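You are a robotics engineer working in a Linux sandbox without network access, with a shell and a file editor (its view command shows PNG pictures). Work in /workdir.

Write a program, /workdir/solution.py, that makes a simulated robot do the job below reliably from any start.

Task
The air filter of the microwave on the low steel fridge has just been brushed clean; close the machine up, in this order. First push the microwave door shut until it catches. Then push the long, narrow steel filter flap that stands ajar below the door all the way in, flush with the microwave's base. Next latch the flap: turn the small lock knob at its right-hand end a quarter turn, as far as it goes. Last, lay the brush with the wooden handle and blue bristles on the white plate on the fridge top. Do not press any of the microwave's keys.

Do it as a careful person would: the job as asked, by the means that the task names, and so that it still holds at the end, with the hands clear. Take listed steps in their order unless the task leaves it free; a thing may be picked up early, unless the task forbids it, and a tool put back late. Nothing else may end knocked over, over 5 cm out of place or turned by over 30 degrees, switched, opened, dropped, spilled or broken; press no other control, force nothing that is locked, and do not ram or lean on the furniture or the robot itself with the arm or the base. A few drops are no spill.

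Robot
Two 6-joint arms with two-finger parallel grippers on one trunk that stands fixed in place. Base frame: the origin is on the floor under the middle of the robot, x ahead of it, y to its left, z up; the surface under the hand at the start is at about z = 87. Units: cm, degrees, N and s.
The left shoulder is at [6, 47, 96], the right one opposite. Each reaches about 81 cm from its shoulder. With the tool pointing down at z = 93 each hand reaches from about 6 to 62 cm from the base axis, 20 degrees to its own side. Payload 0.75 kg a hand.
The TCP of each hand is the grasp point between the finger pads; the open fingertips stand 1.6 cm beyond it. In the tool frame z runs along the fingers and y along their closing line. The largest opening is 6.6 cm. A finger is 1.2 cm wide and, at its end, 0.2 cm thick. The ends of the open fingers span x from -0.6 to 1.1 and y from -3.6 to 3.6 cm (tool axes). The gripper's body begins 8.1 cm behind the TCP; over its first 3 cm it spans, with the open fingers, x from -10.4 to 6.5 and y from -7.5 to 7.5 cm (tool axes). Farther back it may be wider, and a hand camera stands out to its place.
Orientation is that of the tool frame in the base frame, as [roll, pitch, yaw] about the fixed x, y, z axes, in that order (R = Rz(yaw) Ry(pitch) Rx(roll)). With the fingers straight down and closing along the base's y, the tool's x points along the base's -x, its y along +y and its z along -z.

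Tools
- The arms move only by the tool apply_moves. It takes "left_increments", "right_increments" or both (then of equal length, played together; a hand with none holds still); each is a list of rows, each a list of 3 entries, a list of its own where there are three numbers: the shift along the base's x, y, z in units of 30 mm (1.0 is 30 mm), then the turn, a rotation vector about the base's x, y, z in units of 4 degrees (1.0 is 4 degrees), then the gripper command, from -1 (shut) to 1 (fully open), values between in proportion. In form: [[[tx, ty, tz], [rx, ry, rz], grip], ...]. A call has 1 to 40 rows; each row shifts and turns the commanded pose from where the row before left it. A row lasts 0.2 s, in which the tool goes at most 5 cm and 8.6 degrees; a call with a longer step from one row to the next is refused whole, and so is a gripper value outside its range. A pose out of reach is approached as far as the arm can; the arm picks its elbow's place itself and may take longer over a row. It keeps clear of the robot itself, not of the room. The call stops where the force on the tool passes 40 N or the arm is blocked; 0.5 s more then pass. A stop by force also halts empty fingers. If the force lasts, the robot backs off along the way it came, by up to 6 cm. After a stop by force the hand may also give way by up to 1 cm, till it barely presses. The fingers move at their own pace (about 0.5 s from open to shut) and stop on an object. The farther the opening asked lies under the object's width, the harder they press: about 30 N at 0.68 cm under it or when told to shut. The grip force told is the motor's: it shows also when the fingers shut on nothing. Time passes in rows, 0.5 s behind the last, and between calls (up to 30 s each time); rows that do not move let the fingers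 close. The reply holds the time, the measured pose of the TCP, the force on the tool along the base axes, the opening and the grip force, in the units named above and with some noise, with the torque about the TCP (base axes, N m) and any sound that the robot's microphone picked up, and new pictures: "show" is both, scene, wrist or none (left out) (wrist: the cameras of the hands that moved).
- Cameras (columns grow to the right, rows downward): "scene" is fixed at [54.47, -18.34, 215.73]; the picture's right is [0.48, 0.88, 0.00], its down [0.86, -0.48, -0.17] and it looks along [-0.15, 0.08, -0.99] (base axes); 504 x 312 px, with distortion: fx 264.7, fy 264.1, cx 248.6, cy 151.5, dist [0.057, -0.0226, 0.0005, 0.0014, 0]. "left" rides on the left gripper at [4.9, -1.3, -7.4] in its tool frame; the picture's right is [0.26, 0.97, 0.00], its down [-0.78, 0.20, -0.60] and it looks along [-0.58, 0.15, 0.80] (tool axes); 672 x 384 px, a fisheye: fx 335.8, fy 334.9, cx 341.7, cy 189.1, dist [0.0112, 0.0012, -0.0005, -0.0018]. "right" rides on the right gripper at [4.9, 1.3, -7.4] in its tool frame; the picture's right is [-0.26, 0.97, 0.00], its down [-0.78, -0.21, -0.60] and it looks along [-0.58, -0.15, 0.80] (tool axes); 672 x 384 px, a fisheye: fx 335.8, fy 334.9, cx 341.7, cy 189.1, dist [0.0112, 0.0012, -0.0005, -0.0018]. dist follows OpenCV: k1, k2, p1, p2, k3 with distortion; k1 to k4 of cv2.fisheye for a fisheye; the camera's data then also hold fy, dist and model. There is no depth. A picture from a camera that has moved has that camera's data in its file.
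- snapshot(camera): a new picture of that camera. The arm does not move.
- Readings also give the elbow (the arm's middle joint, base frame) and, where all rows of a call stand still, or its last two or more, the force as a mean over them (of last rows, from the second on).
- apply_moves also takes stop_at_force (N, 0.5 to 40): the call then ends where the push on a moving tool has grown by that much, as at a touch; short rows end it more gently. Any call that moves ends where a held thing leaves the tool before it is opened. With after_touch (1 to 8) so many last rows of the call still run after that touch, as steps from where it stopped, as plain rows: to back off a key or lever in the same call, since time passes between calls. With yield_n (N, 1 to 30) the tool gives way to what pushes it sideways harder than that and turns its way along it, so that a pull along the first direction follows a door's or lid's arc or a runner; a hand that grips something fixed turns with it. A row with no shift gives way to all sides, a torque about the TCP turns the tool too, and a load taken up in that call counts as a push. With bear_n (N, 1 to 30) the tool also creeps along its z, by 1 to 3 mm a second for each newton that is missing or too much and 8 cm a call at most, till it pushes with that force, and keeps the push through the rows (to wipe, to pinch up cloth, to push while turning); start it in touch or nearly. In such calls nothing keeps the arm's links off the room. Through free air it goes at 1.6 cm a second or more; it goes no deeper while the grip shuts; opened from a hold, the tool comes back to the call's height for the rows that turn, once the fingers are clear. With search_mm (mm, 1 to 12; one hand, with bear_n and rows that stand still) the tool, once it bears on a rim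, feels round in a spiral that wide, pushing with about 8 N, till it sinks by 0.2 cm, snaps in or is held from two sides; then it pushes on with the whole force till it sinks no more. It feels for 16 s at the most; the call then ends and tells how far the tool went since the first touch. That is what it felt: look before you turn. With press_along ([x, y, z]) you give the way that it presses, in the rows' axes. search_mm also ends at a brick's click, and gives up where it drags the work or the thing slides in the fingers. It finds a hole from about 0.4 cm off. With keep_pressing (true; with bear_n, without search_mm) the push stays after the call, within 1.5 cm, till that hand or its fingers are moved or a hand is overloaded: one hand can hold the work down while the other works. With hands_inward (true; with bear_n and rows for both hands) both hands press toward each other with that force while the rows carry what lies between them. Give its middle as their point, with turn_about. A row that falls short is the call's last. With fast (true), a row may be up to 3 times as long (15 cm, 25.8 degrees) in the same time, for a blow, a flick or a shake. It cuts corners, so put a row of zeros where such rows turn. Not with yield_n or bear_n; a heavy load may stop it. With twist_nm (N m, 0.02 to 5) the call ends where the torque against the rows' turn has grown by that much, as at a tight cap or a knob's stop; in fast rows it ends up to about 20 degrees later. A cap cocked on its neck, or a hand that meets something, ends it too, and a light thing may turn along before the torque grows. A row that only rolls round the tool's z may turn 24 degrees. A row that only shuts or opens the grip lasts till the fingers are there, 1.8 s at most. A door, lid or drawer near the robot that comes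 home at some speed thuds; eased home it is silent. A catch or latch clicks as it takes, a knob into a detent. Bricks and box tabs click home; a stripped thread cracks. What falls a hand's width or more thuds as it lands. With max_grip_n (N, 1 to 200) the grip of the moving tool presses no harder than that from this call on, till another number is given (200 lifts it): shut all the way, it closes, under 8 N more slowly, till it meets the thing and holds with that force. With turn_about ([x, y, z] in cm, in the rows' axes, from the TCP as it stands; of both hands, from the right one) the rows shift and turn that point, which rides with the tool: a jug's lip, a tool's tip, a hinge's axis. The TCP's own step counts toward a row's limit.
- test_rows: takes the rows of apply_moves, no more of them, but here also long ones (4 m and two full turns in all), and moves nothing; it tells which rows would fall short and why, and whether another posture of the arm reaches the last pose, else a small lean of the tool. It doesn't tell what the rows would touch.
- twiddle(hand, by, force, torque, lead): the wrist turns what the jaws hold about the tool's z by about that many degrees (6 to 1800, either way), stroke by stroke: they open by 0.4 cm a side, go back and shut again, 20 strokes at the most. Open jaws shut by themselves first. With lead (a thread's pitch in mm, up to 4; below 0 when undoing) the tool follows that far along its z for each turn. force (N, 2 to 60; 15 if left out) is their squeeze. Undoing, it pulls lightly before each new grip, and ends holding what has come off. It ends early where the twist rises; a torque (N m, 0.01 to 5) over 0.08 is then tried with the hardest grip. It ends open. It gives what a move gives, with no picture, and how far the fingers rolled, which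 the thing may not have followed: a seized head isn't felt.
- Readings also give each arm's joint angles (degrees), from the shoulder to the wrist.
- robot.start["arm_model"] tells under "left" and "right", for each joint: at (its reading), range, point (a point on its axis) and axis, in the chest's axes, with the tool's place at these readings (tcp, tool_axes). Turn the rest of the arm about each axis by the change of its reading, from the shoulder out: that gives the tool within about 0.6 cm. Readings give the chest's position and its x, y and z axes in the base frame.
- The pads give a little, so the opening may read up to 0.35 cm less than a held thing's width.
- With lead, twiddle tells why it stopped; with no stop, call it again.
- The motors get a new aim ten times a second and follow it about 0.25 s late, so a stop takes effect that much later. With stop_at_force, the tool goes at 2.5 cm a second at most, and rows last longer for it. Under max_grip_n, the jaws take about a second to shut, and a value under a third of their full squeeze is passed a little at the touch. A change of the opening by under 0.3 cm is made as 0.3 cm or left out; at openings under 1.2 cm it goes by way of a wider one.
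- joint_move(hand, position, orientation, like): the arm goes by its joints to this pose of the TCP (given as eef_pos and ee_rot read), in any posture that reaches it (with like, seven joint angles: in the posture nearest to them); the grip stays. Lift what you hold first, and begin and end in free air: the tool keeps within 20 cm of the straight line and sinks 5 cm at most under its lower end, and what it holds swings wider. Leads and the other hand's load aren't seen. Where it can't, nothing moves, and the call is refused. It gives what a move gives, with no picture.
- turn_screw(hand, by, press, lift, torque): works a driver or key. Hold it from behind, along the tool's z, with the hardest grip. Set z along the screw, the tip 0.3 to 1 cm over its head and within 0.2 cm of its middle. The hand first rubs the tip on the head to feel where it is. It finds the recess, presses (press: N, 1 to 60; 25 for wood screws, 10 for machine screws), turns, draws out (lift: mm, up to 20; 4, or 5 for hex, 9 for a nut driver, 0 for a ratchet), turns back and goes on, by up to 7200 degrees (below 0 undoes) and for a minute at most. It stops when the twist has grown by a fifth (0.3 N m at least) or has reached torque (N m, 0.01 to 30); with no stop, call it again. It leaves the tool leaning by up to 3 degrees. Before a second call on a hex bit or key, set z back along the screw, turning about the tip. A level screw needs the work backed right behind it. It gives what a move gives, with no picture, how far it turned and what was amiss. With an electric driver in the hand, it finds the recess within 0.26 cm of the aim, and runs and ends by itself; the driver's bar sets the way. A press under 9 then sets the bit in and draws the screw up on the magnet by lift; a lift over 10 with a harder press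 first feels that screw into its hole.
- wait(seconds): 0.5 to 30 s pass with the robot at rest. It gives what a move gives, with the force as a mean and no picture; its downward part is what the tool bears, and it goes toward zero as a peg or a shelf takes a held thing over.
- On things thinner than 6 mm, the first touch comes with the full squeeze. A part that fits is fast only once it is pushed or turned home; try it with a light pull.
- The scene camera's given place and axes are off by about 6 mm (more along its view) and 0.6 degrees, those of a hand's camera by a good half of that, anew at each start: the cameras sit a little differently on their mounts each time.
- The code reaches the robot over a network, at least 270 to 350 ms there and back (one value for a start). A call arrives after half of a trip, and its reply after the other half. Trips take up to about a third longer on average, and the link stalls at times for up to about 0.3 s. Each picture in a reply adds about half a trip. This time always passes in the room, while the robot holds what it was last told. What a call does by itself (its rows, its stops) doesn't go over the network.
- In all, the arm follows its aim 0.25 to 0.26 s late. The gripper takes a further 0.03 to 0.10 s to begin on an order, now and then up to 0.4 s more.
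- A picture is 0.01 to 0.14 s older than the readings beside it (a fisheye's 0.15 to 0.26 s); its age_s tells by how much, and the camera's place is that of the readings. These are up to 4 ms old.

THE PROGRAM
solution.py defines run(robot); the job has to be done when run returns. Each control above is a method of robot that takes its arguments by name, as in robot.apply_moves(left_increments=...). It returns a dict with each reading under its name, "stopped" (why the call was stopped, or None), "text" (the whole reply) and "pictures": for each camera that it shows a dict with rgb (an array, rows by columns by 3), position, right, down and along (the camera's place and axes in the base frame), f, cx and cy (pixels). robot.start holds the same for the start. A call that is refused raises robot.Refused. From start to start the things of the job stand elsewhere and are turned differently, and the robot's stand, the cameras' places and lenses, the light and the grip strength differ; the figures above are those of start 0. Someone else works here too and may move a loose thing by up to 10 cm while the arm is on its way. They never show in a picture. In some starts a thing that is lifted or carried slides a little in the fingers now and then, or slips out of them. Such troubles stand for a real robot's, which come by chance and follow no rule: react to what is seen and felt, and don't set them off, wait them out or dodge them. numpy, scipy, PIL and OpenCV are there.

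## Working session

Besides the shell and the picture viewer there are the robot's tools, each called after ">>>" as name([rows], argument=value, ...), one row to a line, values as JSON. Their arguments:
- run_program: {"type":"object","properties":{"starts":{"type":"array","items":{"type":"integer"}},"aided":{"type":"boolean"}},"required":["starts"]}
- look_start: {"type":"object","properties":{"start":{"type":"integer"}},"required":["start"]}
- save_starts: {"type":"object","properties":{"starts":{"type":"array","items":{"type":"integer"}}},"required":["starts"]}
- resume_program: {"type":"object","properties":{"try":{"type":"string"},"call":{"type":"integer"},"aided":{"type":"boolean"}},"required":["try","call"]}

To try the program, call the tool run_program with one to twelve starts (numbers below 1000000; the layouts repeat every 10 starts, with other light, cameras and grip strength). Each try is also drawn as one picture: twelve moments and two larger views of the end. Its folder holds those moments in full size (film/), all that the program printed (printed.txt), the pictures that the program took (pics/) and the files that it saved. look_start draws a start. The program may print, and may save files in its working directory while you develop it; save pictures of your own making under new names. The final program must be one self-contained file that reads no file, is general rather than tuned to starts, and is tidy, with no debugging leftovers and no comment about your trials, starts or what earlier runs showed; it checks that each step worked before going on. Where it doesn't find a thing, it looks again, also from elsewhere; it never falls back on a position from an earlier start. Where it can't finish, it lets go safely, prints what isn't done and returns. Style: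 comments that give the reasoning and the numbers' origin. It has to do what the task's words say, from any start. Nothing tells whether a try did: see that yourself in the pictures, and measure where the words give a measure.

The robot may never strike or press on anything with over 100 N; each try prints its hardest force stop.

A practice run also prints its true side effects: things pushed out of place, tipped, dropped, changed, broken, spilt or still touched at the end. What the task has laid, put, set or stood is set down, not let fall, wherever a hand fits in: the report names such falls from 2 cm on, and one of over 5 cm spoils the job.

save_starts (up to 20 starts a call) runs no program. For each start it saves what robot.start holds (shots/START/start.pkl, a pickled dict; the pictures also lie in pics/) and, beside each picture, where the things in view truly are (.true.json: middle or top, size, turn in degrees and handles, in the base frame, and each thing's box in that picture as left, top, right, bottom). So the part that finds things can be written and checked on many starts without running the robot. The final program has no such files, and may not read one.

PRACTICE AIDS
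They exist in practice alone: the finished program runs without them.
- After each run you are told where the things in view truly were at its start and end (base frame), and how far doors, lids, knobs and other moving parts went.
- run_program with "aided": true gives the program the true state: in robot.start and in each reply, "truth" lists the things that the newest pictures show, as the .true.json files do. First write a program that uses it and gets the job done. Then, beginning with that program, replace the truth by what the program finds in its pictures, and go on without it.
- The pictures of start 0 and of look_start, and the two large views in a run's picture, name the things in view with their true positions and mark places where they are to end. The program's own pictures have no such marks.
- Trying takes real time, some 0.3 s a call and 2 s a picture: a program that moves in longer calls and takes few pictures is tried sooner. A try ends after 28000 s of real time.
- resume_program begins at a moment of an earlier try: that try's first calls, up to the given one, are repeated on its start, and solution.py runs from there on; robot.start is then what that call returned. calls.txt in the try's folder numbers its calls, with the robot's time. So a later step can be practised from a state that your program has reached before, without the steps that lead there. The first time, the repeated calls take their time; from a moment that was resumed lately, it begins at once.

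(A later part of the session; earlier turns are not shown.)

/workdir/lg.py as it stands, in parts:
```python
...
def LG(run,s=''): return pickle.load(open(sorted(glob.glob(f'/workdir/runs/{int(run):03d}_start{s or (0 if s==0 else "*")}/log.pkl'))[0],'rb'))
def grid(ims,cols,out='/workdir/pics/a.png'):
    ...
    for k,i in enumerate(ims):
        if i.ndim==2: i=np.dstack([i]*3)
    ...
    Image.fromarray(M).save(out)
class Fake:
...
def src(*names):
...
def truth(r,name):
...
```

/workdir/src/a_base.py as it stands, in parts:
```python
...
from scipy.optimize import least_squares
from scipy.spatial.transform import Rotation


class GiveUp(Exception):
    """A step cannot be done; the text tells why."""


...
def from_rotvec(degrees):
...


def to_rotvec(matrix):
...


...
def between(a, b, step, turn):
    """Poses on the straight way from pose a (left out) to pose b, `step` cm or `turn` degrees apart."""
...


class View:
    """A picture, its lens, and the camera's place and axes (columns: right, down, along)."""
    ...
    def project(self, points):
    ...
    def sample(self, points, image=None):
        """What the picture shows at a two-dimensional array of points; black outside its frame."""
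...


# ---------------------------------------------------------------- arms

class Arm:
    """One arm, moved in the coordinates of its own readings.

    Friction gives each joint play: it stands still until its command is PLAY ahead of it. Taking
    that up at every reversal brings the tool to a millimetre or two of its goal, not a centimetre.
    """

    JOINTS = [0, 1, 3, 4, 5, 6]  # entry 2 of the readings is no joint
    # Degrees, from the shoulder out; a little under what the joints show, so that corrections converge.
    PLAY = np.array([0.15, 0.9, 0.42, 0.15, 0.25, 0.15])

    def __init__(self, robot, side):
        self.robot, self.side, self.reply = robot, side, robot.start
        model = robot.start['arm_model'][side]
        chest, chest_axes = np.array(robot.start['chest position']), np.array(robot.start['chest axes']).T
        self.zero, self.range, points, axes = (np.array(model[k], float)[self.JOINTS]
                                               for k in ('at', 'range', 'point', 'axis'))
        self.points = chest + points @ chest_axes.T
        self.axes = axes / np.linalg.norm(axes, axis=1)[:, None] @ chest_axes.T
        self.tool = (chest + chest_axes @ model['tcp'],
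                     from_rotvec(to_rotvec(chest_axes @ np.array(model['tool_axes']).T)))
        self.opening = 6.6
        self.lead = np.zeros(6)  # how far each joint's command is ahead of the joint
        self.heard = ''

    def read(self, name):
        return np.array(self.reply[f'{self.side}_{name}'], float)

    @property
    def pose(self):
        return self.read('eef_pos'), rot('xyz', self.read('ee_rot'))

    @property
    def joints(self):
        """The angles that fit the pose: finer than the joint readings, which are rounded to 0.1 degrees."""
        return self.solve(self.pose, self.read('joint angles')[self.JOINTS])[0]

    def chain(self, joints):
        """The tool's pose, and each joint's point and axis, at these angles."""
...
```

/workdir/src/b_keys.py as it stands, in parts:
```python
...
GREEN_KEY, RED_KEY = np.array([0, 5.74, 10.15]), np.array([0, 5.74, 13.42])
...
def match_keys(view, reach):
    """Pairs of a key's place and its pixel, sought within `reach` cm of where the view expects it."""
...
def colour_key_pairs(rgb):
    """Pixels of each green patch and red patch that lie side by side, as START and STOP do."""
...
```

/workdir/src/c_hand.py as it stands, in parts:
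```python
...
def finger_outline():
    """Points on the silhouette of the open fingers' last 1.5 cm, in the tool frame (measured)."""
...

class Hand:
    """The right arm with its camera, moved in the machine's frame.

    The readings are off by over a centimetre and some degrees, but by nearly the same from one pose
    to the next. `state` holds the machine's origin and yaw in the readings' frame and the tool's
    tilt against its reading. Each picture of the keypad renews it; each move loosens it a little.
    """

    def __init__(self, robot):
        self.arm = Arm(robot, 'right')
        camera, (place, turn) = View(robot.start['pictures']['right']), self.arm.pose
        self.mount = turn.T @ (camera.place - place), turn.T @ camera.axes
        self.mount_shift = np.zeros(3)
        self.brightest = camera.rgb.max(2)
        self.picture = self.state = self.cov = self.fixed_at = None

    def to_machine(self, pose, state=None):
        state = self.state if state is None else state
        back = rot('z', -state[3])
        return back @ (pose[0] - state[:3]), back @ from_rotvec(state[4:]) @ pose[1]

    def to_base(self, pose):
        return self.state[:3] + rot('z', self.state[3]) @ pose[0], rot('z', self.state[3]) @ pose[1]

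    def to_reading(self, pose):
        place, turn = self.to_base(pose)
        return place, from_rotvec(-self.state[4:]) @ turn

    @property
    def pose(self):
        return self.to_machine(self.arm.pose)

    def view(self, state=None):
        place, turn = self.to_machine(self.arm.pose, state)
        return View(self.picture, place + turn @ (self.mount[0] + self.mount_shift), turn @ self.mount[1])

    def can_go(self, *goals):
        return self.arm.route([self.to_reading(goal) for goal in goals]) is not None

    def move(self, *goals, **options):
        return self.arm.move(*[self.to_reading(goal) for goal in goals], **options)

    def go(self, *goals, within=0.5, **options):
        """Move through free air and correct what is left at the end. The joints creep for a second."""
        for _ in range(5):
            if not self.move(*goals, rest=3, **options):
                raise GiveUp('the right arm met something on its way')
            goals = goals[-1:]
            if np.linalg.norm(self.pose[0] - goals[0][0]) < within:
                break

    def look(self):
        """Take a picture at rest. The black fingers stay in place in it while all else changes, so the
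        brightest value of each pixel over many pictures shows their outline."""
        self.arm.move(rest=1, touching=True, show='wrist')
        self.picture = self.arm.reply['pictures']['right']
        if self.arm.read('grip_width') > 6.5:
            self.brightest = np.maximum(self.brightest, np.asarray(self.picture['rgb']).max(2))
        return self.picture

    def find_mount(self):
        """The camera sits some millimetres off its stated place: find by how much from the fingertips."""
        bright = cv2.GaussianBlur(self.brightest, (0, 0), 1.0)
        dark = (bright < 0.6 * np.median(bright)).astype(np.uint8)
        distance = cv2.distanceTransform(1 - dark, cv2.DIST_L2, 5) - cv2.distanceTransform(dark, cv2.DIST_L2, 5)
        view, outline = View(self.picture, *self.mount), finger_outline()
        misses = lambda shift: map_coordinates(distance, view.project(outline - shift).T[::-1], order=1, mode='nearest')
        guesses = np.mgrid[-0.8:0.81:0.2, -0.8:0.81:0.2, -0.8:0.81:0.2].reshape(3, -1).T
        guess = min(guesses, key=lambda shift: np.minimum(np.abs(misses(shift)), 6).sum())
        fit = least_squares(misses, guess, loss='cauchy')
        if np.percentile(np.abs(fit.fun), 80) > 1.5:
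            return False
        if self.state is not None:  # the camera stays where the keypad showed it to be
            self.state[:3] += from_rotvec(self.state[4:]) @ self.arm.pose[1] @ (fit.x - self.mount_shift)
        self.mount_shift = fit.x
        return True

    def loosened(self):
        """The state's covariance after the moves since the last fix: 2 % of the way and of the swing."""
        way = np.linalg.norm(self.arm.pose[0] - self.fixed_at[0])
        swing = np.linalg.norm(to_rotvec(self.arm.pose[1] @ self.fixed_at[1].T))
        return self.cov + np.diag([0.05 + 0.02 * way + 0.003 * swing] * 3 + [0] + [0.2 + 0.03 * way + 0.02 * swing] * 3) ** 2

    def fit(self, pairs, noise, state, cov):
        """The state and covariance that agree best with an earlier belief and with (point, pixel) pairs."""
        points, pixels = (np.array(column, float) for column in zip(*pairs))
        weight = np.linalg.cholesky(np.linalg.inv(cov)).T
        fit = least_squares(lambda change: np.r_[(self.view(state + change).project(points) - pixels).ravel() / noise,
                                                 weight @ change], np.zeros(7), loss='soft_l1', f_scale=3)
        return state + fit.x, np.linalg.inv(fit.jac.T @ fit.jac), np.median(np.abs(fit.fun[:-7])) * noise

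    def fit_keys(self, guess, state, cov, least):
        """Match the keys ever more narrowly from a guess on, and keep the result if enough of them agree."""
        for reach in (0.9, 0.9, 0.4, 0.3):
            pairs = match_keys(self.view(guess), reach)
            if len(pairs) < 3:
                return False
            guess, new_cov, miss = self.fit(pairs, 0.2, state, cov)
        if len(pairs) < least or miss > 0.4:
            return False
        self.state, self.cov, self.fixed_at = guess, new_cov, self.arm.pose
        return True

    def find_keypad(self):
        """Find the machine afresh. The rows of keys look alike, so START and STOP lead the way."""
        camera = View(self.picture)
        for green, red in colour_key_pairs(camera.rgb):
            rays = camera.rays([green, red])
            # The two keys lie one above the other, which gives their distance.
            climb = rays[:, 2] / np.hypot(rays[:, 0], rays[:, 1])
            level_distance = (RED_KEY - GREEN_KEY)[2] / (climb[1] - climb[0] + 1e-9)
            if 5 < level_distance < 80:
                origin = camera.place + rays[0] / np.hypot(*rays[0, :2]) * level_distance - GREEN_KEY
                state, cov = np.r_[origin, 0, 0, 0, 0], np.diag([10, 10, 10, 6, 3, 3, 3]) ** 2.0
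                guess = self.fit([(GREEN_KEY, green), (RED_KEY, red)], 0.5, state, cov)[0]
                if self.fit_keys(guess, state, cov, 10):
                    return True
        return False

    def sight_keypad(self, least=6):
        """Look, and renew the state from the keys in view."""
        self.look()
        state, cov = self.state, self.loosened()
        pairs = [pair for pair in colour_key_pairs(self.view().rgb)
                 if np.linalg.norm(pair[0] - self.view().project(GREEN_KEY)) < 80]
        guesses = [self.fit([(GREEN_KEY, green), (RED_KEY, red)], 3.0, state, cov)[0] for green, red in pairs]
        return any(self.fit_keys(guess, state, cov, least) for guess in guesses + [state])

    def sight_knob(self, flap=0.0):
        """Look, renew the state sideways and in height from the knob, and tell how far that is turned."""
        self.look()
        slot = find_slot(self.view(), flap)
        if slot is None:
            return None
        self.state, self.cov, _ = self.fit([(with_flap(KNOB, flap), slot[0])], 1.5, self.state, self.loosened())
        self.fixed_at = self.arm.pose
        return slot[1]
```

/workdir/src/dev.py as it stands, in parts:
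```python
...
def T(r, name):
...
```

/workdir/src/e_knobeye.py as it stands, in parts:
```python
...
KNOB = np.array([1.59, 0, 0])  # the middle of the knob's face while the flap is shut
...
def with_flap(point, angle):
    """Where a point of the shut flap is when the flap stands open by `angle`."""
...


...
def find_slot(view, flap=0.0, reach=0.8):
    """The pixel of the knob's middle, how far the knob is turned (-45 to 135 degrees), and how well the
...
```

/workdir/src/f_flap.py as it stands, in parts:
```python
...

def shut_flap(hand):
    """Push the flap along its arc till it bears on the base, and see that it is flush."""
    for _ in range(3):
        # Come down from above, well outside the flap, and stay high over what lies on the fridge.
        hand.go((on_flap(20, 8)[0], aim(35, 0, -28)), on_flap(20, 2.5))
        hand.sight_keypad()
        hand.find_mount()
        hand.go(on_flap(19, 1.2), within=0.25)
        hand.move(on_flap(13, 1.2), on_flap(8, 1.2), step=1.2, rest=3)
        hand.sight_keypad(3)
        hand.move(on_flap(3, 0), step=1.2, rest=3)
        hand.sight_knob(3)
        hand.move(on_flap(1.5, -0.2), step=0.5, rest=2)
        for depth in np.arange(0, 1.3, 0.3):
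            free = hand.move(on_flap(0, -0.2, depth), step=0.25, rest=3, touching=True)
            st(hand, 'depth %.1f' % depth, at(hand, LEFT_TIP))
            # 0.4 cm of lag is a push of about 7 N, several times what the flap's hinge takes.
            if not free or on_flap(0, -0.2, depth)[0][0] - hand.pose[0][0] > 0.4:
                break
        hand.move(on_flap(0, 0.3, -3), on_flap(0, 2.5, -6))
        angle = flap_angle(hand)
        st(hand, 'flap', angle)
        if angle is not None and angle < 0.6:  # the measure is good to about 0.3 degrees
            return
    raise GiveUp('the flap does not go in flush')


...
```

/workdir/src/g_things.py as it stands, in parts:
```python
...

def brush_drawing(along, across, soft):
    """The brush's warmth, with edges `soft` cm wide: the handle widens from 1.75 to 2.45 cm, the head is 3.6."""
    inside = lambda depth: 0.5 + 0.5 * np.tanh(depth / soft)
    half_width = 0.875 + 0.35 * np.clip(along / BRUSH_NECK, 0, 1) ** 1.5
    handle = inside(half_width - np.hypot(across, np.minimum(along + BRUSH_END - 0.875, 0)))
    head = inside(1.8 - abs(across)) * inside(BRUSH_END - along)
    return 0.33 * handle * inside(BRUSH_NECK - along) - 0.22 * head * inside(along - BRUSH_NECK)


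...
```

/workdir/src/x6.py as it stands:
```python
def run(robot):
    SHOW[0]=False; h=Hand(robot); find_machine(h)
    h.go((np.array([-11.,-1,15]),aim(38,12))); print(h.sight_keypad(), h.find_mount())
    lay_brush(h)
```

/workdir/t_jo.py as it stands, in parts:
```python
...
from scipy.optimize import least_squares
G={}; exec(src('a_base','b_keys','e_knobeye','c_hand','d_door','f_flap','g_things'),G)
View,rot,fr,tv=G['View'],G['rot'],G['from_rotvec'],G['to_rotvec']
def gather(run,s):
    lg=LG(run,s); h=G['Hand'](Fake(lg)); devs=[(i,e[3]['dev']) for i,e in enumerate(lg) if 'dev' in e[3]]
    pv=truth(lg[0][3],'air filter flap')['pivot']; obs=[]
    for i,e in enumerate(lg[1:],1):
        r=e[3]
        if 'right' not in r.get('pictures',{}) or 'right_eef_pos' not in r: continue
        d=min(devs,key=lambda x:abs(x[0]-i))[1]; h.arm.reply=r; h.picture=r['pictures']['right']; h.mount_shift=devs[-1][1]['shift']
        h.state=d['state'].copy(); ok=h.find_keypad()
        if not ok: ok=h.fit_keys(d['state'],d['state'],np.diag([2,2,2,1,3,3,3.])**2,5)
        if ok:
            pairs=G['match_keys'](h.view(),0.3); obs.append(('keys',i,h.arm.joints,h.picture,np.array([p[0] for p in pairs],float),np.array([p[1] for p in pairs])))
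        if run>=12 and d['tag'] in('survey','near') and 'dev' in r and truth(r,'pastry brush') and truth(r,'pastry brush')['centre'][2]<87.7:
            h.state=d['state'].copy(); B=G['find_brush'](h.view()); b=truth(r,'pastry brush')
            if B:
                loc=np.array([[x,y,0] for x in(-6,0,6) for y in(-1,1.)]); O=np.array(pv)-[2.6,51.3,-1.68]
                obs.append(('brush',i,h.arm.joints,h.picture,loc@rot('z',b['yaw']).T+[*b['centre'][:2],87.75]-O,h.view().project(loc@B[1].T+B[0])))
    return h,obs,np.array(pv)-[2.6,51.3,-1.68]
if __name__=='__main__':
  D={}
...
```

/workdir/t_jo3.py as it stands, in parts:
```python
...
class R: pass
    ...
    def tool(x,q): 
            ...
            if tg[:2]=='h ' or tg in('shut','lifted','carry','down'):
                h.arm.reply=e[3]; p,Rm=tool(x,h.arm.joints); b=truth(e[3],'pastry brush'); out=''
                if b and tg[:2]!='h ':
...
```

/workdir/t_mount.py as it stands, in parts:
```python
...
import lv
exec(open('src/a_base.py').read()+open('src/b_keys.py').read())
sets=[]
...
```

```bash
cd /workdir; cp -r src src_v1; cd src; python3 - <<'E'
s=open('a_base.py').read()
i=s.index('# ---------------------------------------------------------------- arms')
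s=s[:i]+'''# ---------------------------------------------------------------- arms

class Arm:
    """One arm, moved in the base frame.

    Friction gives each joint play: it stands still until its command is PLAY ahead of it. Taking
    that up at every reversal brings the tool to a millimetre or two of its goal, not a centimetre.
    """

    JOINTS = [0, 1, 3, 4, 5, 6]  # entry 2 of the readings is no joint
    # Degrees, from the shoulder out; a little under what the joints show, so that corrections converge.
    PLAY = np.array([0.15, 0.9, 0.42, 0.15, 0.25, 0.15])

    def __init__(self, robot, side):
        self.robot, self.side = robot, side
        model = robot.start['arm_model'][side]
        chest, chest_axes = np.array(robot.start['chest position']), np.array(robot.start['chest axes']).T
        self.zero, self.range, points, axes = (np.array(model[k], float)[self.JOINTS]
                                               for k in ('at', 'range', 'point', 'axis'))
        self.points = chest + points @ chest_axes.T
        self.axes = axes / np.linalg.norm(axes, axis=1)[:, None] @ chest_axes.T
        self.tool = (chest + chest_axes @ model['tcp'],
                     from_rotvec(to_rotvec(chest_axes @ np.array(model['tool_axes']).T)))
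        self.opening = OPEN
        self.offsets = np.zeros(6)  # how far each joint truly stands beyond its reading
        self.lead = np.zeros(6)  # how far each joint's command is ahead of its reading
        self.heard = ''
        self.take(robot.start)

    def take(self, reply):
        """Keep a reply. The angles that fit its pose are finer than its joint readings (0.1 degrees)."""
        self.reply = reply
        self.heard += str(reply.get('heard', ''))
        pose = self.read('eef_pos'), rot('xyz', self.read('ee_rot'))
        self.read_joints = self.solve(pose, self.read('joint angles')[self.JOINTS])[0]

    def read(self, name):
        return np.array(self.reply[f'{self.side}_{name}'], float)

    @property
    def joints(self):
        return self.read_joints + self.offsets

    @property
    def pose(self):
        return self.chain(self.joints)[0]

    def chain(self, joints):
        """The tool's pose, and each joint's point and axis, at these angles."""
        turn, shift, points, axes = np.eye(3), np.zeros(3), [], []
        for point, axis, step in zip(self.points, self.axes, from_rotvec(self.axes * (joints - self.zero)[:, None])):
            points.append(turn @ point + shift)
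            axes.append(turn @ axis)
            turn = turn @ step
            shift = points[-1] - turn @ point
        return (turn @ self.tool[0] + shift, turn @ self.tool[1]), np.array(points), np.array(axes)

    def solve(self, pose, near):
        """Joint angles for a pose by damped Newton steps, and whether they reach it."""
        joints = near
        for _ in range(30):
            (place, turn), points, axes = self.chain(joints)
            miss = np.r_[pose[0] - place, 0.3 * to_rotvec(pose[1] @ turn.T)]
            if np.linalg.norm(miss) < 0.002:
                break
            slope = np.c_[np.radians(np.cross(axes, place - points)), 0.3 * axes].T
            step = np.linalg.solve(slope.T @ slope + 1e-4 * np.eye(6), slope.T @ miss)
            joints = joints + step / max(1, np.abs(step).max() / 15)
        return joints, np.linalg.norm(miss) < 0.05

    def is_sound(self, joints, spare):
        """Whether the arm works well in a posture, with `spare` degrees left in each joint."""
        within = np.all(np.abs(joints - self.offsets - self.range.mean(1)) < np.diff(self.range)[:, 0] / 2 - 2 - spare)
        # The side wall is close to the right shoulder, so that elbow swings out 7 cm at most.
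        off_wall = self.side == 'left' or self.chain(joints)[1][2, 1] > self.points[1, 1] - 7
        # With the elbow nearly straight, friction reads as 40 N and stops the arm; with the wrist
        # nearly straight, small moves make its joints spin.
        return within and off_wall and joints[2] > 45 + spare and joints[4] > 10 + spare

    def route(self, goals, step=3.0, spare=0.0):
        """Joint angles along straight lines through the poses, or None where the arm should not go."""
        last, route = self.pose, [self.joints]
        for goal in goals:
            for pose in between(last, goal, step, 7.0):
                joints, reached = self.solve(pose, route[-1])
                if not (reached and self.is_sound(joints, spare)):
                    return None
                route.append(joints)
            last = goal
        return route

    def move(self, *goals, opening=None, step=3.0, rest=0, touching=False, **options):
        """Go through the poses, `step` cm a row, then stand for `rest` rows; tell if nothing stopped it."""
        route = self.route(goals, step)
        if route is None:
            raise GiveUp(f'the {self.side} arm cannot get to {np.round(goals[-1][0])}')
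        joints, lead = route[0], self.lead
        command = lambda: self.chain(joints - self.offsets + lead)[0]
        path = [command()]
        for ahead in route[1:]:
            moving = np.abs(ahead - joints) > 0.04
            lead = np.where(moving, np.sign(ahead - joints) * self.PLAY, lead if touching else self.free(lead))
            joints = np.where(moving, ahead, joints)
            path += between(path[-1], command(), 4.5, 8.0)
        self.opening = self.opening if opening is None else opening
        grip = 2 * self.opening / OPEN - 1
        rows = [[((b[0] - a[0]) / 3).tolist(), (to_rotvec(b[1] @ a[1].T) / 4).tolist(), grip]
                for a, b in zip(path, path[1:] + path[-1:] * rest)]
        for k in range(0, len(rows), 40):
            self.take(self.robot.apply_moves(**{f'{self.side}_increments': rows[k:k + 40]}, **options))
            if self.reply['stopped']:
                self.lead = np.zeros(6)  # a stop makes the measured pose the commanded one
                return False
        # In free air a joint that was moved rests at the edge of its play; against a thing it falls behind.
        self.lead = lead + joints - self.joints
        if not touching:
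            moved = (np.abs(self.joints - route[0]) > 0.15) & (np.abs(joints - route[0]) > 0.04)
            self.lead = np.where(moved, lead, self.free(self.lead))
        return True

    def free(self, lead):
        return np.clip(lead, -self.PLAY, self.PLAY)
'''
s=s.replace('''class GiveUp(Exception):''','''OPEN = 6.6  # the grippers' largest opening


class GiveUp(Exception):''').replace("import Rotation\n\n\nOPEN","import Rotation\n\nOPEN")
open('a_base.py','w').write(s)

s=open('c_hand.py').read()
i=s.index('class Hand:')
s=s[:i]+'''class Hand:
    """The right arm with its camera, moved in the machine's frame.

    The readings are off by up to 2 cm and some degrees, nearly all of it because each joint's zero is
    off. A Kalman filter finds those offsets together with the machine's place and the camera's mount,
    from every picture of the keypad and the knob. After a few, the tool is known to about 2 mm.
    """

    ORIGIN, YAW, OFFSETS, SHIFT, TILT = slice(0, 3), 3, slice(4, 10), slice(10, 13), slice(13, 16)
    # In cm and degrees: how little is known at first, and how much may change between two pictures.
    SPREAD = np.array([10, 10, 10, 3, 1.5, 1.5, 1.5, 4, 3, 4, 0.4, 0.4, 0.4, 0.4, 0.4, 0.4])
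    DRIFT = np.array([0.05, 0.05, 0.05, 0, 0, 0, 0, 0.1, 0.1, 0.1, 0, 0, 0, 0, 0, 0])

    def __init__(self, robot):
        self.arm = Arm(robot, 'right')
        camera, (place, turn) = View(robot.start['pictures']['right']), self.arm.pose
        self.mount = turn.T @ (camera.place - place), turn.T @ camera.axes
        self.brightest = camera.rgb.max(2)
        self.picture = self.state = self.cov = None

    def to_machine(self, pose, state=None):
        state = self.state if state is None else state
        back = rot('z', -state[self.YAW])
        return back @ (pose[0] - state[self.ORIGIN]), back @ pose[1]

    def to_base(self, pose):
        turn = rot('z', self.state[self.YAW])
        return self.state[self.ORIGIN] + turn @ pose[0], turn @ pose[1]

    @property
    def pose(self):
        return self.to_machine(self.arm.pose)

    def camera(self, state, place=np.zeros(3), turn=np.eye(3)):
        """The newest picture as seen from a tool at this pose."""
        return View(self.picture, place + turn @ (self.mount[0] + state[self.SHIFT]),
                    turn @ from_rotvec(state[self.TILT]) @ self.mount[1])

    def view(self, state=None):
        state = self.state if state is None else state
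        return self.camera(state, *self.to_machine(self.arm.chain(self.arm.read_joints + state[self.OFFSETS])[0], state))

    def scene_view(self):
        picture = self.arm.robot.snapshot(camera='scene')['pictures']['scene']
        camera = View(picture)
        return View(picture, *self.to_machine((camera.place, camera.axes)))

    def route(self, *goals, spare=0.0):
        return self.arm.route([self.to_base(goal) for goal in goals], spare=spare)

    def move(self, *goals, **options):
        return self.arm.move(*[self.to_base(goal) for goal in goals], **options)

    def go(self, *goals, within=0.5, **options):
        """Move through free air and correct what is left at the end. The joints creep for a second."""
        for _ in range(5):
            if not self.move(*goals, rest=3, **options):
                raise GiveUp('the right arm met something on its way')
            goals = goals[-1:]
            if np.linalg.norm(self.pose[0] - goals[0][0]) < within:
                break

    def look(self):
        """Take a picture at rest. The black fingers stay in place in it while all else changes, so the
        brightest value of each pixel over many pictures shows their outline."""
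        self.arm.move(rest=1, touching=True, show='wrist')
        self.picture = self.arm.reply['pictures']['right']
        if self.arm.read('grip_width') > OPEN - 0.1:
            self.brightest = np.maximum(self.brightest, np.asarray(self.picture['rgb']).max(2))
        if self.state is not None:
            self.cov = self.cov + np.diag(self.DRIFT ** 2)

    def fit(self, misses, state, cov, guess=None):
        """The state and covariance that agree best with an earlier belief and make `misses` small.
        Those are in units of their noise; the third result is their upper quartile."""
        root = np.linalg.cholesky(cov)
        start = np.zeros(len(state)) if guess is None else np.linalg.solve(root, guess - state)
        fit = least_squares(lambda x: np.r_[misses(state + root @ x), x], start, loss='soft_l1', f_scale=3)
        return (state + root @ fit.x, root @ np.linalg.inv(fit.jac.T @ fit.jac) @ root.T,
                np.percentile(np.abs(fit.fun[:-len(state)]), 75))

    def believe(self, state, cov):
        self.state, self.cov, self.arm.offsets = state, cov, state[self.OFFSETS]

    def pixel_misses(self, pairs, noise):
        points, pixels = (np.array(column, float) for column in zip(*pairs))
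        return lambda state: (self.view(state).project(points) - pixels).ravel() / noise

    def sight_fingers(self):
        """Renew the camera's mount from the fingertips' outline, and tell whether that was found."""
        bright = cv2.GaussianBlur(self.brightest, (0, 0), 1.0)
        dark = (bright < 0.6 * np.median(bright)).astype(np.uint8)
        distance = cv2.distanceTransform(1 - dark, cv2.DIST_L2, 5) - cv2.distanceTransform(dark, cv2.DIST_L2, 5)
        outline = finger_outline()
        misses = lambda state: map_coordinates(distance, self.camera(state).project(outline).T[::-1], order=1, mode='nearest')
        guesses = np.tile(self.state, (9 ** 3, 1))
        guesses[:, self.SHIFT] = np.mgrid[-4:5, -4:5, -4:5].reshape(3, -1).T * 0.2
        guess = min(guesses, key=lambda state: np.minimum(np.abs(misses(state)), 6).sum())
        state, cov, miss = self.fit(misses, self.state, self.cov, guess)
        if miss < 1.5:
            self.believe(state, cov)
        return miss < 1.5

    def fit_keys(self, guess, state, cov, least):
        """Match the keys ever more narrowly from a guess on, and keep the result if enough of them agree."""
        for reach in (0.9, 0.9, 0.4, 0.3):
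            pairs = match_keys(self.view(guess), reach)
            if len(pairs) < 3:
                return False
            guess, new_cov, miss = self.fit(self.pixel_misses(pairs, 0.3), state, cov, guess)
        if len(pairs) < least or miss > 2.5:
            return False
        self.believe(guess, new_cov)
        return True

    def find_keypad(self):
        """Find the machine afresh. The rows of keys look alike, so START and STOP lead the way."""
        camera = View(self.picture)
        for green, red in colour_key_pairs(camera.rgb):
            rays = camera.rays([green, red])
            # The two keys lie one above the other, which gives their distance.
            climb = rays[:, 2] / np.hypot(rays[:, 0], rays[:, 1])
            level_distance = (RED_KEY - GREEN_KEY)[2] / (climb[1] - climb[0] + 1e-9)
            if 5 < level_distance < 80:
                state, cov = np.zeros(len(self.SPREAD)), np.diag(self.SPREAD ** 2)
                state[self.ORIGIN] = camera.place + rays[0] / np.hypot(*rays[0, :2]) * level_distance - GREEN_KEY
                guess = self.fit(self.pixel_misses([(GREEN_KEY, green), (RED_KEY, red)], 0.5), state, cov)[0]
                if self.fit_keys(guess, state, cov, 10):
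                    return True
        return False

    def sight_keypad(self, least=6):
        """Look, and renew the state from the keys in view."""
        self.look()
        state, cov, view = self.state, self.cov, self.view()
        guesses = [self.fit(self.pixel_misses([(GREEN_KEY, green), (RED_KEY, red)], 3.0), state, cov)[0]
                   for green, red in colour_key_pairs(view.rgb) if np.linalg.norm(green - view.project(GREEN_KEY)) < 80]
        return any(self.fit_keys(guess, state, cov, least) for guess in guesses + [state])

    def sight_knob(self, flap=0.0):
        """Look, renew the state sideways and in height from the knob, and tell how far that is turned."""
        self.look()
        slot = find_slot(self.view(), flap)
        if slot is None:
            return None
        self.believe(*self.fit(self.pixel_misses([(with_flap(KNOB, flap), slot[0])], 1.5), self.state, self.cov)[:2])
        return slot[1]
'''
open('c_hand.py','w').write(s)
E
cd ..; cat > t_ekf.py <<'E'
from lg import *
import time
G={}; exec(src('a_base','b_keys','e_knobeye','c_hand','d_door','f_flap','g_things'),G)
rot=G['rot']
def replay(run,s,verbose=False,drift=None):
    lg=LG(run,s); h=G['Hand'](Fake(lg)); pv=truth(lg[0][3],'air filter flap')['pivot']; O=np.array(pv)-[2.6,51.3,-1.68]
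    if drift is not None: h.DRIFT=np.array([drift[0]]*3+[0]*4+[drift[1]]*3+[0]*6)
    inn=[]
    for i,e in enumerate(lg[1:],1):
        r=e[3]
        if 'right' not in r.get('pictures',{}) or 'right_eef_pos' not in r: continue
        h.arm.move=lambda **k: h.arm.take(r); h.arm.take(r); t=time.time()
        before=h.pose[0] if h.state is not None else 0
        if 'find_machine' in e[0]: h.look(); ok=h.find_keypad()
        elif 'sight_keypad' in e[0]: ok=h.sight_keypad(3); ok=(ok,h.sight_fingers())
        elif 'sight_knob' in e[0]: ok=h.sight_knob(truth(r,'air filter flap')['now'] if 'shut_flap' in e[0] else 0); inn.append(h.pose[0]-before)
        else: continue
        if verbose and (len(inn)<3 or 'keypad' in e[0]): print('  ',i,e[0][-25:],ok,'jump',h.pose[0]-before,round(time.time()-t,1))
    print(s,drift,'O err',h.state[:3]-O,h.state[3:],'knob inn',np.std(inn,0) if inn else '')
    return h,O
def check(h,s,O):
    lg=LG(12,s); rel=None; out=[]
    for i,e in enumerate(lg):
        tg=e[3].get('dev',{}).get('tag','')
        if tg in('shut','carry','down'):
            h.arm.take(e[3]); p,Rm=h.pose; b=truth(e[3],'pastry brush'); c=np.array(b['centre'])-O
            if rel is None: rel=Rm.T@(c-p); out.append((p+Rm@[.86,0,1.6])[2]+1.68)
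            else: out.append(c-p-Rm@rel)
    print('    touch z err %.2f'%out[0],*out[1:])
if __name__=='__main__':
  for s in (4,5):
    for k,d in enumerate(((.05,.1),(.1,.2),(.03,.03))):
        h,O=replay(11,s,k==0,d); check(h,s,O)
  for s in (6,9): replay(11,s)
  replay(9,1,True)
E
python3 t_ekf.py
```

```text
   2  find_machine/look/move True jump [-21.31  -9.32  24.08] 0.7
   5  sight_keypad/look/move (True, np.True_) jump [-0.16 -0.04 -0.18] 0.8
   17 ap/sight_keypad/look/move (True, np.True_) jump [-0.02 -0.   -0.04] 0.8
   20 ap/sight_keypad/look/move (True, np.True_) jump [0.05 0.01 0.03] 0.8
   22 flap/sight_knob/look/move 0.09901451718675323 jump [-0.    0.02  0.  ] 0.1
   29 le/sight_keypad/look/move (True, np.True_) jump [ 0.    0.   -0.01] 0.6
   32 flap/sight_knob/look/move 0.19054117592528935 jump [0.   0.   0.01] 0.1
   84 le/sight_keypad/look/move (True, np.True_) jump [ 0.05  0.02 -0.05] 0.6
4 (0.05, 0.1) O err [-0.64  0.68 -0.33] [ 0.62 -1.1   0.21 -0.1   5.2   0.53  5.62 -0.2   0.03 -0.04  0.05 -0.51 -0.11] knob inn [0.   0.01 0.01]
    touch z err 0.19 [ 0.01 -0.16 -0.02] [-0.1  -0.16  0.06] [-0.06 -0.13  0.07] [-0.15 -0.11  0.17]
4 (0.1, 0.2) O err [-0.38  0.73 -0.19] [ 0.78 -1.3   0.48 -0.4   4.17  0.76  6.42 -0.26  0.02 -0.14 -0.04  0.06 -0.13] knob inn [0.01 0.02 0.02]
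    touch z err -0.13 [-0.29  0.29 -0.18] [-0.39  0.39 -0.06] [-0.35  0.52 -0.01] [-0.44  0.53  0.08]
4 (0.03, 0.03) O err [ 0.03 -0.05 -0.15] [-0.11 -2.22  0.01 -0.11  5.09  0.29  5.13 -0.23  0.12 -0.1   0.3  -0.34  0.32] knob inn [0.   0.01 0.01]
    touch z err 0.15 [-0.07 -0.13 -0.12] [-0.2  -0.07 -0.07] [-0.17  0.01 -0.08] [-0.27  0.03  0.01]
   2  find_machine/look/move True jump [-25.46  -9.44  23.94] 0.6
   5  sight_keypad/look/move (True, np.True_) jump [-0.48 -0.07  0.33] 0.6
   16 ap/sight_keypad/look/move (True, np.True_) jump [-0.18  0.07  0.14] 0.4
   19 ap/sight_keypad/look/move (True, np.True_) jump [0.09 0.11 0.01] 0.5
   21 flap/sight_knob/look/move -0.08282325212340129 jump [-0.02  0.08  0.  ] 0.1
   28 le/sight_keypad/look/move (True, np.True_) jump [ 0.13 -0.01  0.03] 0.5
   32 flap/sight_knob/look/move -0.13342802595214967 jump [-0.    0.06  0.02] 0.1
   96 le/sight_keypad/look/move (True, np.True_) jump [ 0.08 -0.06 -0.07] 0.5
5 (0.05, 0.1) O err [ 0.06 -0.9  -0.51] [-0.4  -1.74 -0.03  0.6   1.84  0.48  2.31 -0.23 -0.18  0.44 -0.38 -0.28  0.33] knob inn [0.   0.02 0.01]
    touch z err 0.35 [0.18 0.05 0.11] [0.11 0.13 0.15] [0.03 0.2  0.09] [0.05 0.23 0.17]
5 (0.1, 0.2) O err [ 0.27 -0.57  0.09] [-0.54 -1.62 -0.02 -0.26  1.94  0.73  1.92 -0.31 -0.15  0.39 -0.23  0.33  0.37] knob inn [0.01 0.02 0.01]
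    touch z err 0.14 [ 0.07  0.27 -0.03] [ 0.07  0.32 -0.01] [ 0.13  0.38 -0.1 ] [ 0.13  0.4  -0.01]
5 (0.03, 0.03) O err [-1.13  0.93 -0.41] [ 1.03  0.34  0.24  0.04  2.13  0.62  2.19 -0.24 -0.19  0.42 -0.34 -0.12  0.16] knob inn [0.   0.01 0.01]
    touch z err 0.24 [-0.15  0.24  0.01] [-0.15  0.23  0.07] [-0.13  0.22  0.02] [-0.12  0.25  0.1 ]
6 None O err [ 0.64 -0.68  0.14] [-0.78 -1.48  0.43 -0.93  0.93  0.41  1.96 -0.05 -0.36  0.02 -0.81  0.41 -0.4 ] knob inn [0.01 0.03 0.02]
9 None O err [-1.76  1.16 -0.14] [ 2.14  1.28 -0.83  0.97  2.61 -0.59  1.15  0.42 -0.01 -0.03 -0.1  -0.33  0.19] knob inn [0.   0.01 0.01]
   2  find_machine/look/move True jump [-20.4  -10.19  23.96] 0.4
   5  sight_keypad/look/move (True, np.True_) jump [-0.13  0.52  0.22] 0.5
   16  sight_keypad/look/move (True, np.True_) jump [0.08 0.02 0.05] 0.5
   19  sight_keypad/look/move (True, np.True_) jump [0.03 0.09 0.  ] 0.5
   21  sight_knob/look/move 0.5825308233393242 jump [ 0.13 -0.34  0.24] 0.1
   25  sight_knob/look/move -0.6284793300324701 jump [-0.12  0.4  -0.14] 0.1
   32  sight_keypad/look/move (True, np.True_) jump [ 0.14 -0.04 -0.01] 0.4
1 None O err [-2.8   1.81 -0.45] [ 2.78  2.82  0.17  0.38  0.3   1.85  1.    0.21 -0.56  0.   -0.74 -0.2  -0.03] knob inn [0.05 0.15 0.08]
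```

```bash
cd /workdir/src; python3 - <<'E'
s=open('c_hand.py').read()
i=s.index('class Hand:')
s=s[:i]+'''class Hand:
    """The right arm with its camera, moved in the machine's frame.

    The readings are off by up to 2 cm and some degrees, nearly all of it because each joint's zero is
    off. So `state` holds those offsets beside the machine's place and the camera's mount, all fitted
    together to every sighting of the keypad, the knob and the fingers. That tells the tool's pose
    to about 2 mm, also in other postures.
    """

    ORIGIN, YAW, OFFSETS, SHIFT, TILT = slice(0, 3), 3, slice(4, 10), slice(10, 13), slice(13, 16)
    # How far from zero each may be, in cm and degrees; the camera's figures are those of the robot's notes.
    SPREAD = np.array([1e3, 1e3, 1e3, 5, 2, 2, 2, 4, 3, 4, 0.4, 0.4, 0.4, 0.4, 0.4, 0.4])

    def __init__(self, robot):
        self.arm = arm = Arm(robot, 'right')
        camera, (place, turn), joints = View(robot.start['pictures']['right']), arm.pose, arm.joints
        self.mount = turn.T @ (camera.place - place), turn.T @ camera.axes
        self.brightest = camera.rgb.max(2)
        self.picture = self.state = None
        # A sighting is a function of the state that gives misses in units of their noise.
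        # The first: where the arm starts, its reading is right to some millimetres.
        self.sightings = [lambda state: (arm.chain(joints + state[self.OFFSETS])[0][0] - place) / 0.4]

    def to_machine(self, pose, state=None):
        state = self.state if state is None else state
        back = rot('z', -state[self.YAW])
        return back @ (pose[0] - state[self.ORIGIN]), back @ pose[1]

    def to_base(self, pose):
        turn = rot('z', self.state[self.YAW])
        return self.state[self.ORIGIN] + turn @ pose[0], turn @ pose[1]

    @property
    def pose(self):
        return self.to_machine(self.arm.pose)

    def route(self, *goals, spare=0.0):
        return self.arm.route([self.to_base(goal) for goal in goals], spare=spare)

    def move(self, *goals, **options):
        return self.arm.move(*[self.to_base(goal) for goal in goals], **options)

    def go(self, *goals, within=0.5, **options):
        """Move through free air and correct what is left at the end. The joints creep for a second."""
        for _ in range(4):
            if not self.move(*goals, rest=3, **options):
                raise GiveUp('the right arm met something on its way')
            goals = goals[-1:]
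            if np.linalg.norm(self.pose[0] - goals[0][0]) < within:
                break

    def camera(self, state, tool=(np.zeros(3), np.eye(3)), picture=None):
        """A picture of the hand camera (the newest, if none is given) with the tool at a pose."""
        return View(picture or self.picture, tool[0] + tool[1] @ (self.mount[0] + state[self.SHIFT]),
                    tool[1] @ from_rotvec(state[self.TILT]) @ self.mount[1])

    def view(self, state=None, picture=None):
        """The same in the machine's frame, from where the picture was taken."""
        state, picture = self.state if state is None else state, picture or self.picture
        tool = self.arm.chain(picture['read joints'] + state[self.OFFSETS])[0]
        return self.camera(state, self.to_machine(tool, state), picture)

    def scene_view(self):
        picture = self.arm.robot.snapshot(camera='scene')['pictures']['scene']
        camera = View(picture)
        return View(picture, *self.to_machine((camera.place, camera.axes)))

    def look(self):
        """Take a picture at rest. The black fingers stay in place in it while all else changes, so the
        brightest value of each pixel over many pictures shows their outline."""
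        self.arm.move(rest=1, touching=True, show='wrist')
        self.picture = {**self.arm.reply['pictures']['right'], 'read joints': self.arm.read_joints}
        if self.arm.read('grip_width') > OPEN - 0.1:
            self.brightest = np.maximum(self.brightest, np.asarray(self.picture['rgb']).max(2))

    def fit(self, sighting, guess):
        """The state that agrees best with a new sighting and all earlier ones."""
        misses = lambda state: np.concatenate([state / self.SPREAD] + [s(state) for s in self.sightings + [sighting]])
        return least_squares(misses, guess, loss='soft_l1', f_scale=2, ftol=1e-4).x

    def adopt(self, sighting, state, limit):
        """Keep a sighting and its state, unless a quarter of its misses are over the limit."""
        if np.percentile(np.abs(sighting(state)), 75) > limit:
            return False
        self.sightings.append(sighting)
        self.state, self.arm.offsets = state, state[self.OFFSETS]
        return True

    def seen(self, pairs):
        """The sighting of (point, pixel) pairs in the newest picture. Together they count as good to a
        pixel, as what is left of the arm's errors shifts them all alike."""
        (points, pixels), picture = (np.array(column, float) for column in zip(*pairs)), self.picture
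        return lambda state: (self.view(state, picture).project(points) - pixels).ravel() / np.sqrt(len(pairs))

    def sight_fingers(self):
        """Find the camera's place on its mount from the fingertips' outline."""
        bright = cv2.GaussianBlur(self.brightest, (0, 0), 1.0)
        dark = (bright < 0.6 * np.median(bright)).astype(np.uint8)
        distance = cv2.distanceTransform(1 - dark, cv2.DIST_L2, 5) - cv2.distanceTransform(dark, cv2.DIST_L2, 5)
        outline = finger_outline()
        sighting = lambda state: map_coordinates(distance, self.camera(state).project(outline).T[::-1], order=1, mode='nearest') / 3
        guesses = np.tile(self.state, (9 ** 3, 1))
        guesses[:, self.SHIFT] = np.mgrid[-4:5, -4:5, -4:5].reshape(3, -1).T * 0.2
        guess = min(guesses, key=lambda state: np.minimum(np.abs(sighting(state)), 2).sum())
        return self.adopt(sighting, self.fit(sighting, guess), 0.5)

    def fit_keys(self, state, least):
        """Match the keys ever more narrowly from a guess on, and keep the result if enough of them agree."""
        for reach in (0.9, 0.9, 0.4):
            pairs = match_keys(self.view(state), reach)
            if len(pairs) < 3:
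                return False
            state = self.fit(self.seen(pairs), state)
        return len(pairs) >= least and self.adopt(self.seen(pairs), state, 1.5 / np.sqrt(len(pairs)))

    def find_keypad(self):
        """Look, and find the machine afresh. The rows of keys are alike, so START and STOP lead the way."""
        self.look()
        camera = View(self.picture)
        for green, red in colour_key_pairs(camera.rgb):
            rays = camera.rays([green, red])
            # The two keys lie one above the other, which gives their distance.
            climb = rays[:, 2] / np.hypot(rays[:, 0], rays[:, 1])
            level_distance = (RED_KEY - GREEN_KEY)[2] / (climb[1] - climb[0] + 1e-9)
            if 5 < level_distance < 80:
                state = np.zeros(len(self.SPREAD))
                state[self.ORIGIN] = camera.place + rays[0] / np.hypot(*rays[0, :2]) * level_distance - GREEN_KEY
                if self.fit_keys(self.fit(self.seen([(GREEN_KEY, green), (RED_KEY, red)]), state), 10):
                    return True
        return False

    def sight_keypad(self, least=6):
        """Look, and renew the state from the keys in view."""
        self.look()
        view = self.view()
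        for green, red in colour_key_pairs(view.rgb):
            if np.linalg.norm(green - view.project(GREEN_KEY)) < 80:
                if self.fit_keys(self.fit(self.seen([(GREEN_KEY, green), (RED_KEY, red)]), self.state), least):
                    return True
        return self.fit_keys(self.state, least)

    def sight_knob(self, renew=False):
        """Look, and tell how far the shut flap's knob is turned; if asked, renew the state from it."""
        self.look()
        slot = find_slot(self.view())
        if slot and renew:
            sighting = self.seen([(KNOB, slot[0])])
            self.adopt(sighting, self.fit(sighting, self.state), 3)
        return slot and slot[1]
'''
open('c_hand.py','w').write(s)
E
cd ..; cat > t_ekf.py <<'E'
from lg import *
import time
G={}; exec(src('a_base','b_keys','e_knobeye','c_hand','d_door','f_flap','g_things'),G)
rot=G['rot']
def replay(run,s,verbose=False):
    lg=LG(run,s); h=G['Hand'](Fake(lg)); pv=truth(lg[0][3],'air filter flap')['pivot']; O=np.array(pv)-[2.6,51.3,-1.68]
    inn=[]; n=0; fing=False
    for i,e in enumerate(lg[1:],1):
        r=e[3]
        if 'right' not in r.get('pictures',{}) or 'right_eef_pos' not in r: continue
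        h.arm.move=lambda **k: h.arm.take(r); h.arm.take(r); t=time.time()
        before=h.pose[0] if h.state is not None else 0
        if 'find_machine' in e[0]: ok=h.find_keypad()
        elif 'sight_keypad' in e[0]: 
            ok=h.sight_keypad(3); q=np.abs(h.sightings[-1](h.state)); ok=(ok,round(float(np.percentile(q,75)*np.sqrt(len(q)/2)),2))
            if i>10 and not fing: fing=h.sight_fingers(); ok=(ok,fing)
        elif 'sight_knob' in e[0] and truth(r,'air filter flap')['now']<.1: 
            ok=h.sight_knob(n<2); n+=1; v=h.view(); sl=G['find_slot'](v); inn.append(sl[0]-v.project(G['KNOB']))
        else: continue
        if verbose and (len(inn)<3 or 'keypad' in e[0]): print('  ',i,e[0][-25:-10],ok,'jump',h.pose[0]-before,round(time.time()-t,1))
    print(s,'O err',h.state[:3]-O,h.state[3:],'knob px',np.mean(inn,0),np.std(inn,0) if inn else '')
    return h,O
def check(h,s,O):
    lg=LG(12,s); rel=None; out=[]
    for i,e in enumerate(lg):
        tg=e[3].get('dev',{}).get('tag','')
        if tg in('shut','carry','down'):
            h.arm.take(e[3]); p,Rm=h.pose; b=truth(e[3],'pastry brush'); c=np.array(b['centre'])-O
            if rel is None: rel=Rm.T@(c-p); out.append((p+Rm@[.86,0,1.6])[2]+1.68)
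            else: out.append(c-p-Rm@rel)
    print('    touch z err %.2f'%out[0],*out[1:])
if __name__=='__main__':
  for s in (4,5):
        h,O=replay(11,s,1); check(h,s,O)
  for s in (6,9): replay(11,s)
  replay(9,1,True)
E
python3 t_ekf.py
```

```text
   2  find_machine True jump [-21.73  -9.22  23.65] 0.3
   5  sight_keypad (True, 0.24) jump [ 0.48 -0.33  0.42] 0.4
   17 ap/sight_keypad ((True, 0.24), True) jump [-0.04 -0.06 -0.24] 0.5
   20 ap/sight_keypad (True, 0.21) jump [ 0.04  0.02 -0.02] 0.5
   29 le/sight_keypad (True, 0.22) jump [ 0.    0.02 -0.01] 0.5
   32 flap/sight_knob 0.08590915830398314 jump [0.08 0.03 0.02] 0.5
   37 flap/sight_knob -0.047422890655809055 jump [-0.01 -0.01  0.01] 0.4
   84 le/sight_keypad (True, 0.34) jump [ 0.01  0.   -0.  ] 0.6
4 O err [ 0.3  -0.27 -0.18] [-1.1  -2.58  0.22 -0.33  5.01  0.47  5.36 -0.25  0.06 -0.14  0.11 -0.13  0.06] knob px [-0.52 -0.02] [0.43 0.5 ]
    touch z err 0.13 [-0.34 -0.32 -0.1 ] [-0.43 -0.33 -0.04] [-0.35 -0.31 -0.03] [-0.45 -0.29  0.06]
   2  find_machine True jump [-25.68  -9.56  23.51] 0.4
   5  sight_keypad (True, 0.13) jump [ 0.22 -0.01  0.68] 0.3
   16 ap/sight_keypad ((True, 0.3), True) jump [-0.35  0.09 -0.05] 0.5
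   19 ap/sight_keypad (True, 0.28) jump [-0.05  0.05  0.06] 0.6
   28 le/sight_keypad (True, 0.39) jump [-0.01  0.01 -0.  ] 0.8
   32 flap/sight_knob -0.10631194189708253 jump [0.11 0.06 0.03] 0.3
   38 flap/sight_knob 0.06111355620861681 jump [-0.   -0.01  0.  ] 0.3
   96 le/sight_keypad (True, 0.34) jump [0.01 0.01 0.  ] 0.9
5 O err [-0.33 -0.11  0.04] [-0.46 -0.89 -0.14 -0.02  2.03  0.73  2.1  -0.27 -0.13  0.38 -0.09  0.07  0.32] knob px [-0.29 -1.  ] [0.31 0.54]
    touch z err 0.16 [-0.26  0.35 -0.01] [-0.26  0.32 -0.01] [-0.22  0.28 -0.11] [-0.22  0.31 -0.02]
6 O err [-0.18 -0.08  0.32] [-0.38 -0.47 -0.14 -0.47  0.9   0.2   1.81 -0.01 -0.21  0.05 -0.18  0.08 -0.02] knob px [ 0.54 -0.44] [0.55 0.61]
9 O err [ 0.1  -0.14  0.02] [-0.74 -1.24 -0.13 -0.11  2.56 -0.09  1.12  0.37 -0.05 -0.04 -0.21 -0.02  0.08] knob px [ 0.58 -0.44] [0.53 0.58]
   2  find_machine True jump [-20.6  -10.46  23.47] 0.3
   5  sight_keypad (True, 0.16) jump [0.11 0.28 0.61] 0.3
   16  sight_keypad ((True, 0.4), True) jump [0.1  0.57 0.19] 0.5
   19  sight_keypad (True, 0.25) jump [-0.04  0.01  0.06] 0.5
   27  sight_knob 0.028439910725155008 jump [0.15 0.14 0.12] 0.3
   29  sight_knob 0.1870161918552195 jump [ 0.02  0.02 -0.  ] 0.3
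   32  sight_keypad (True, 0.28) jump [-0.03  0.01 -0.01] 0.3
1 O err [-0.82 -0.21 -0.03] [-0.58 -0.21 -0.14  0.14  0.46  1.55  0.5   0.13 -0.41  0.01 -0.01  0.09  0.41] knob px [ 0.73 -0.6 ] [0.87 0.37]
```

```bash
cd /workdir; cat > t_b.py <<'E'
from t_ekf import *
ims=[]
for s,idx in ((5,(7,10,13,22)),(4,(7,9,11,21))):
    h,O=replay(11,s); lg=LG(12,s)
    for i in idx:
        r=lg[i][3]; h.arm.move=lambda **k: h.arm.take(r); h.look(); b=truth(r,'pastry brush'); c=np.array(b['centre'])-O
        vv,u=np.mgrid[-3*30:3*30,-12*30:12*30]/30
        P=np.stack([u,-vv,0*u],-1)@rot('z',b['yaw']).T+[c[0],c[1],-1.68+.75]
        f=h.view().sample(P).astype(np.uint8).copy(); d=G['brush_drawing'](u,vv,.02); e=cv2.Canny(((d+.3)*400).clip(0,255).astype(np.uint8),50,100); f[e>0]=(255,0,0); ims.append(f)
        B=G['find_brush'](h.view()); x=G['DBG'][-1]; print(s,i,np.round(x[:3],2),(x[3][:3]-[c[0],c[1],-.93])@rot('z',b['yaw']),round(x[3][3]-b['yaw'],1),x[3][4].round(1))
grid(ims,2)
E
python3 t_b.py
```

```text
5 O err [-0.33 -0.11  0.04] [-0.46 -0.89 -0.14 -0.02  2.03  0.73  2.1  -0.27 -0.13  0.38 -0.09  0.07  0.32] knob px [-0.29 -1.  ] [0.31 0.54]
5 7 [13.06  1.    0.98] [-0.96 -0.57 -1.11] -0.7 1.0
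5 10 [9.27 0.78 0.99] [-1.57 -0.23 -0.78] 0.2 1.7
5 13 [9.03 0.73 0.98] [-1.14 -0.26 -0.49] 0.5 1.8
5 22 [6.25 0.63 0.95] [-1.05 -0.28 -0.21] 0.6 1.1
4 O err [ 0.3  -0.27 -0.18] [-1.1  -2.58  0.22 -0.33  5.01  0.47  5.36 -0.25  0.06 -0.14  0.11 -0.13  0.06] knob px [-0.52 -0.02] [0.43 0.5 ]
4 7 [11.69  0.98  0.98] [-0.3  -0.26 -0.35] -0.3 0.4
4 9 [6.97 0.61 0.97] [ 0.93 -0.4  -0.88] -0.0 -0.1
4 11 [8.35 0.75 0.96] [ 0.84 -0.42 -0.51] -0.1 -0.3
4 21 [9.63 0.79 0.94] [ 2.07 -0.67 -0.85] -0.9 -0.9
```

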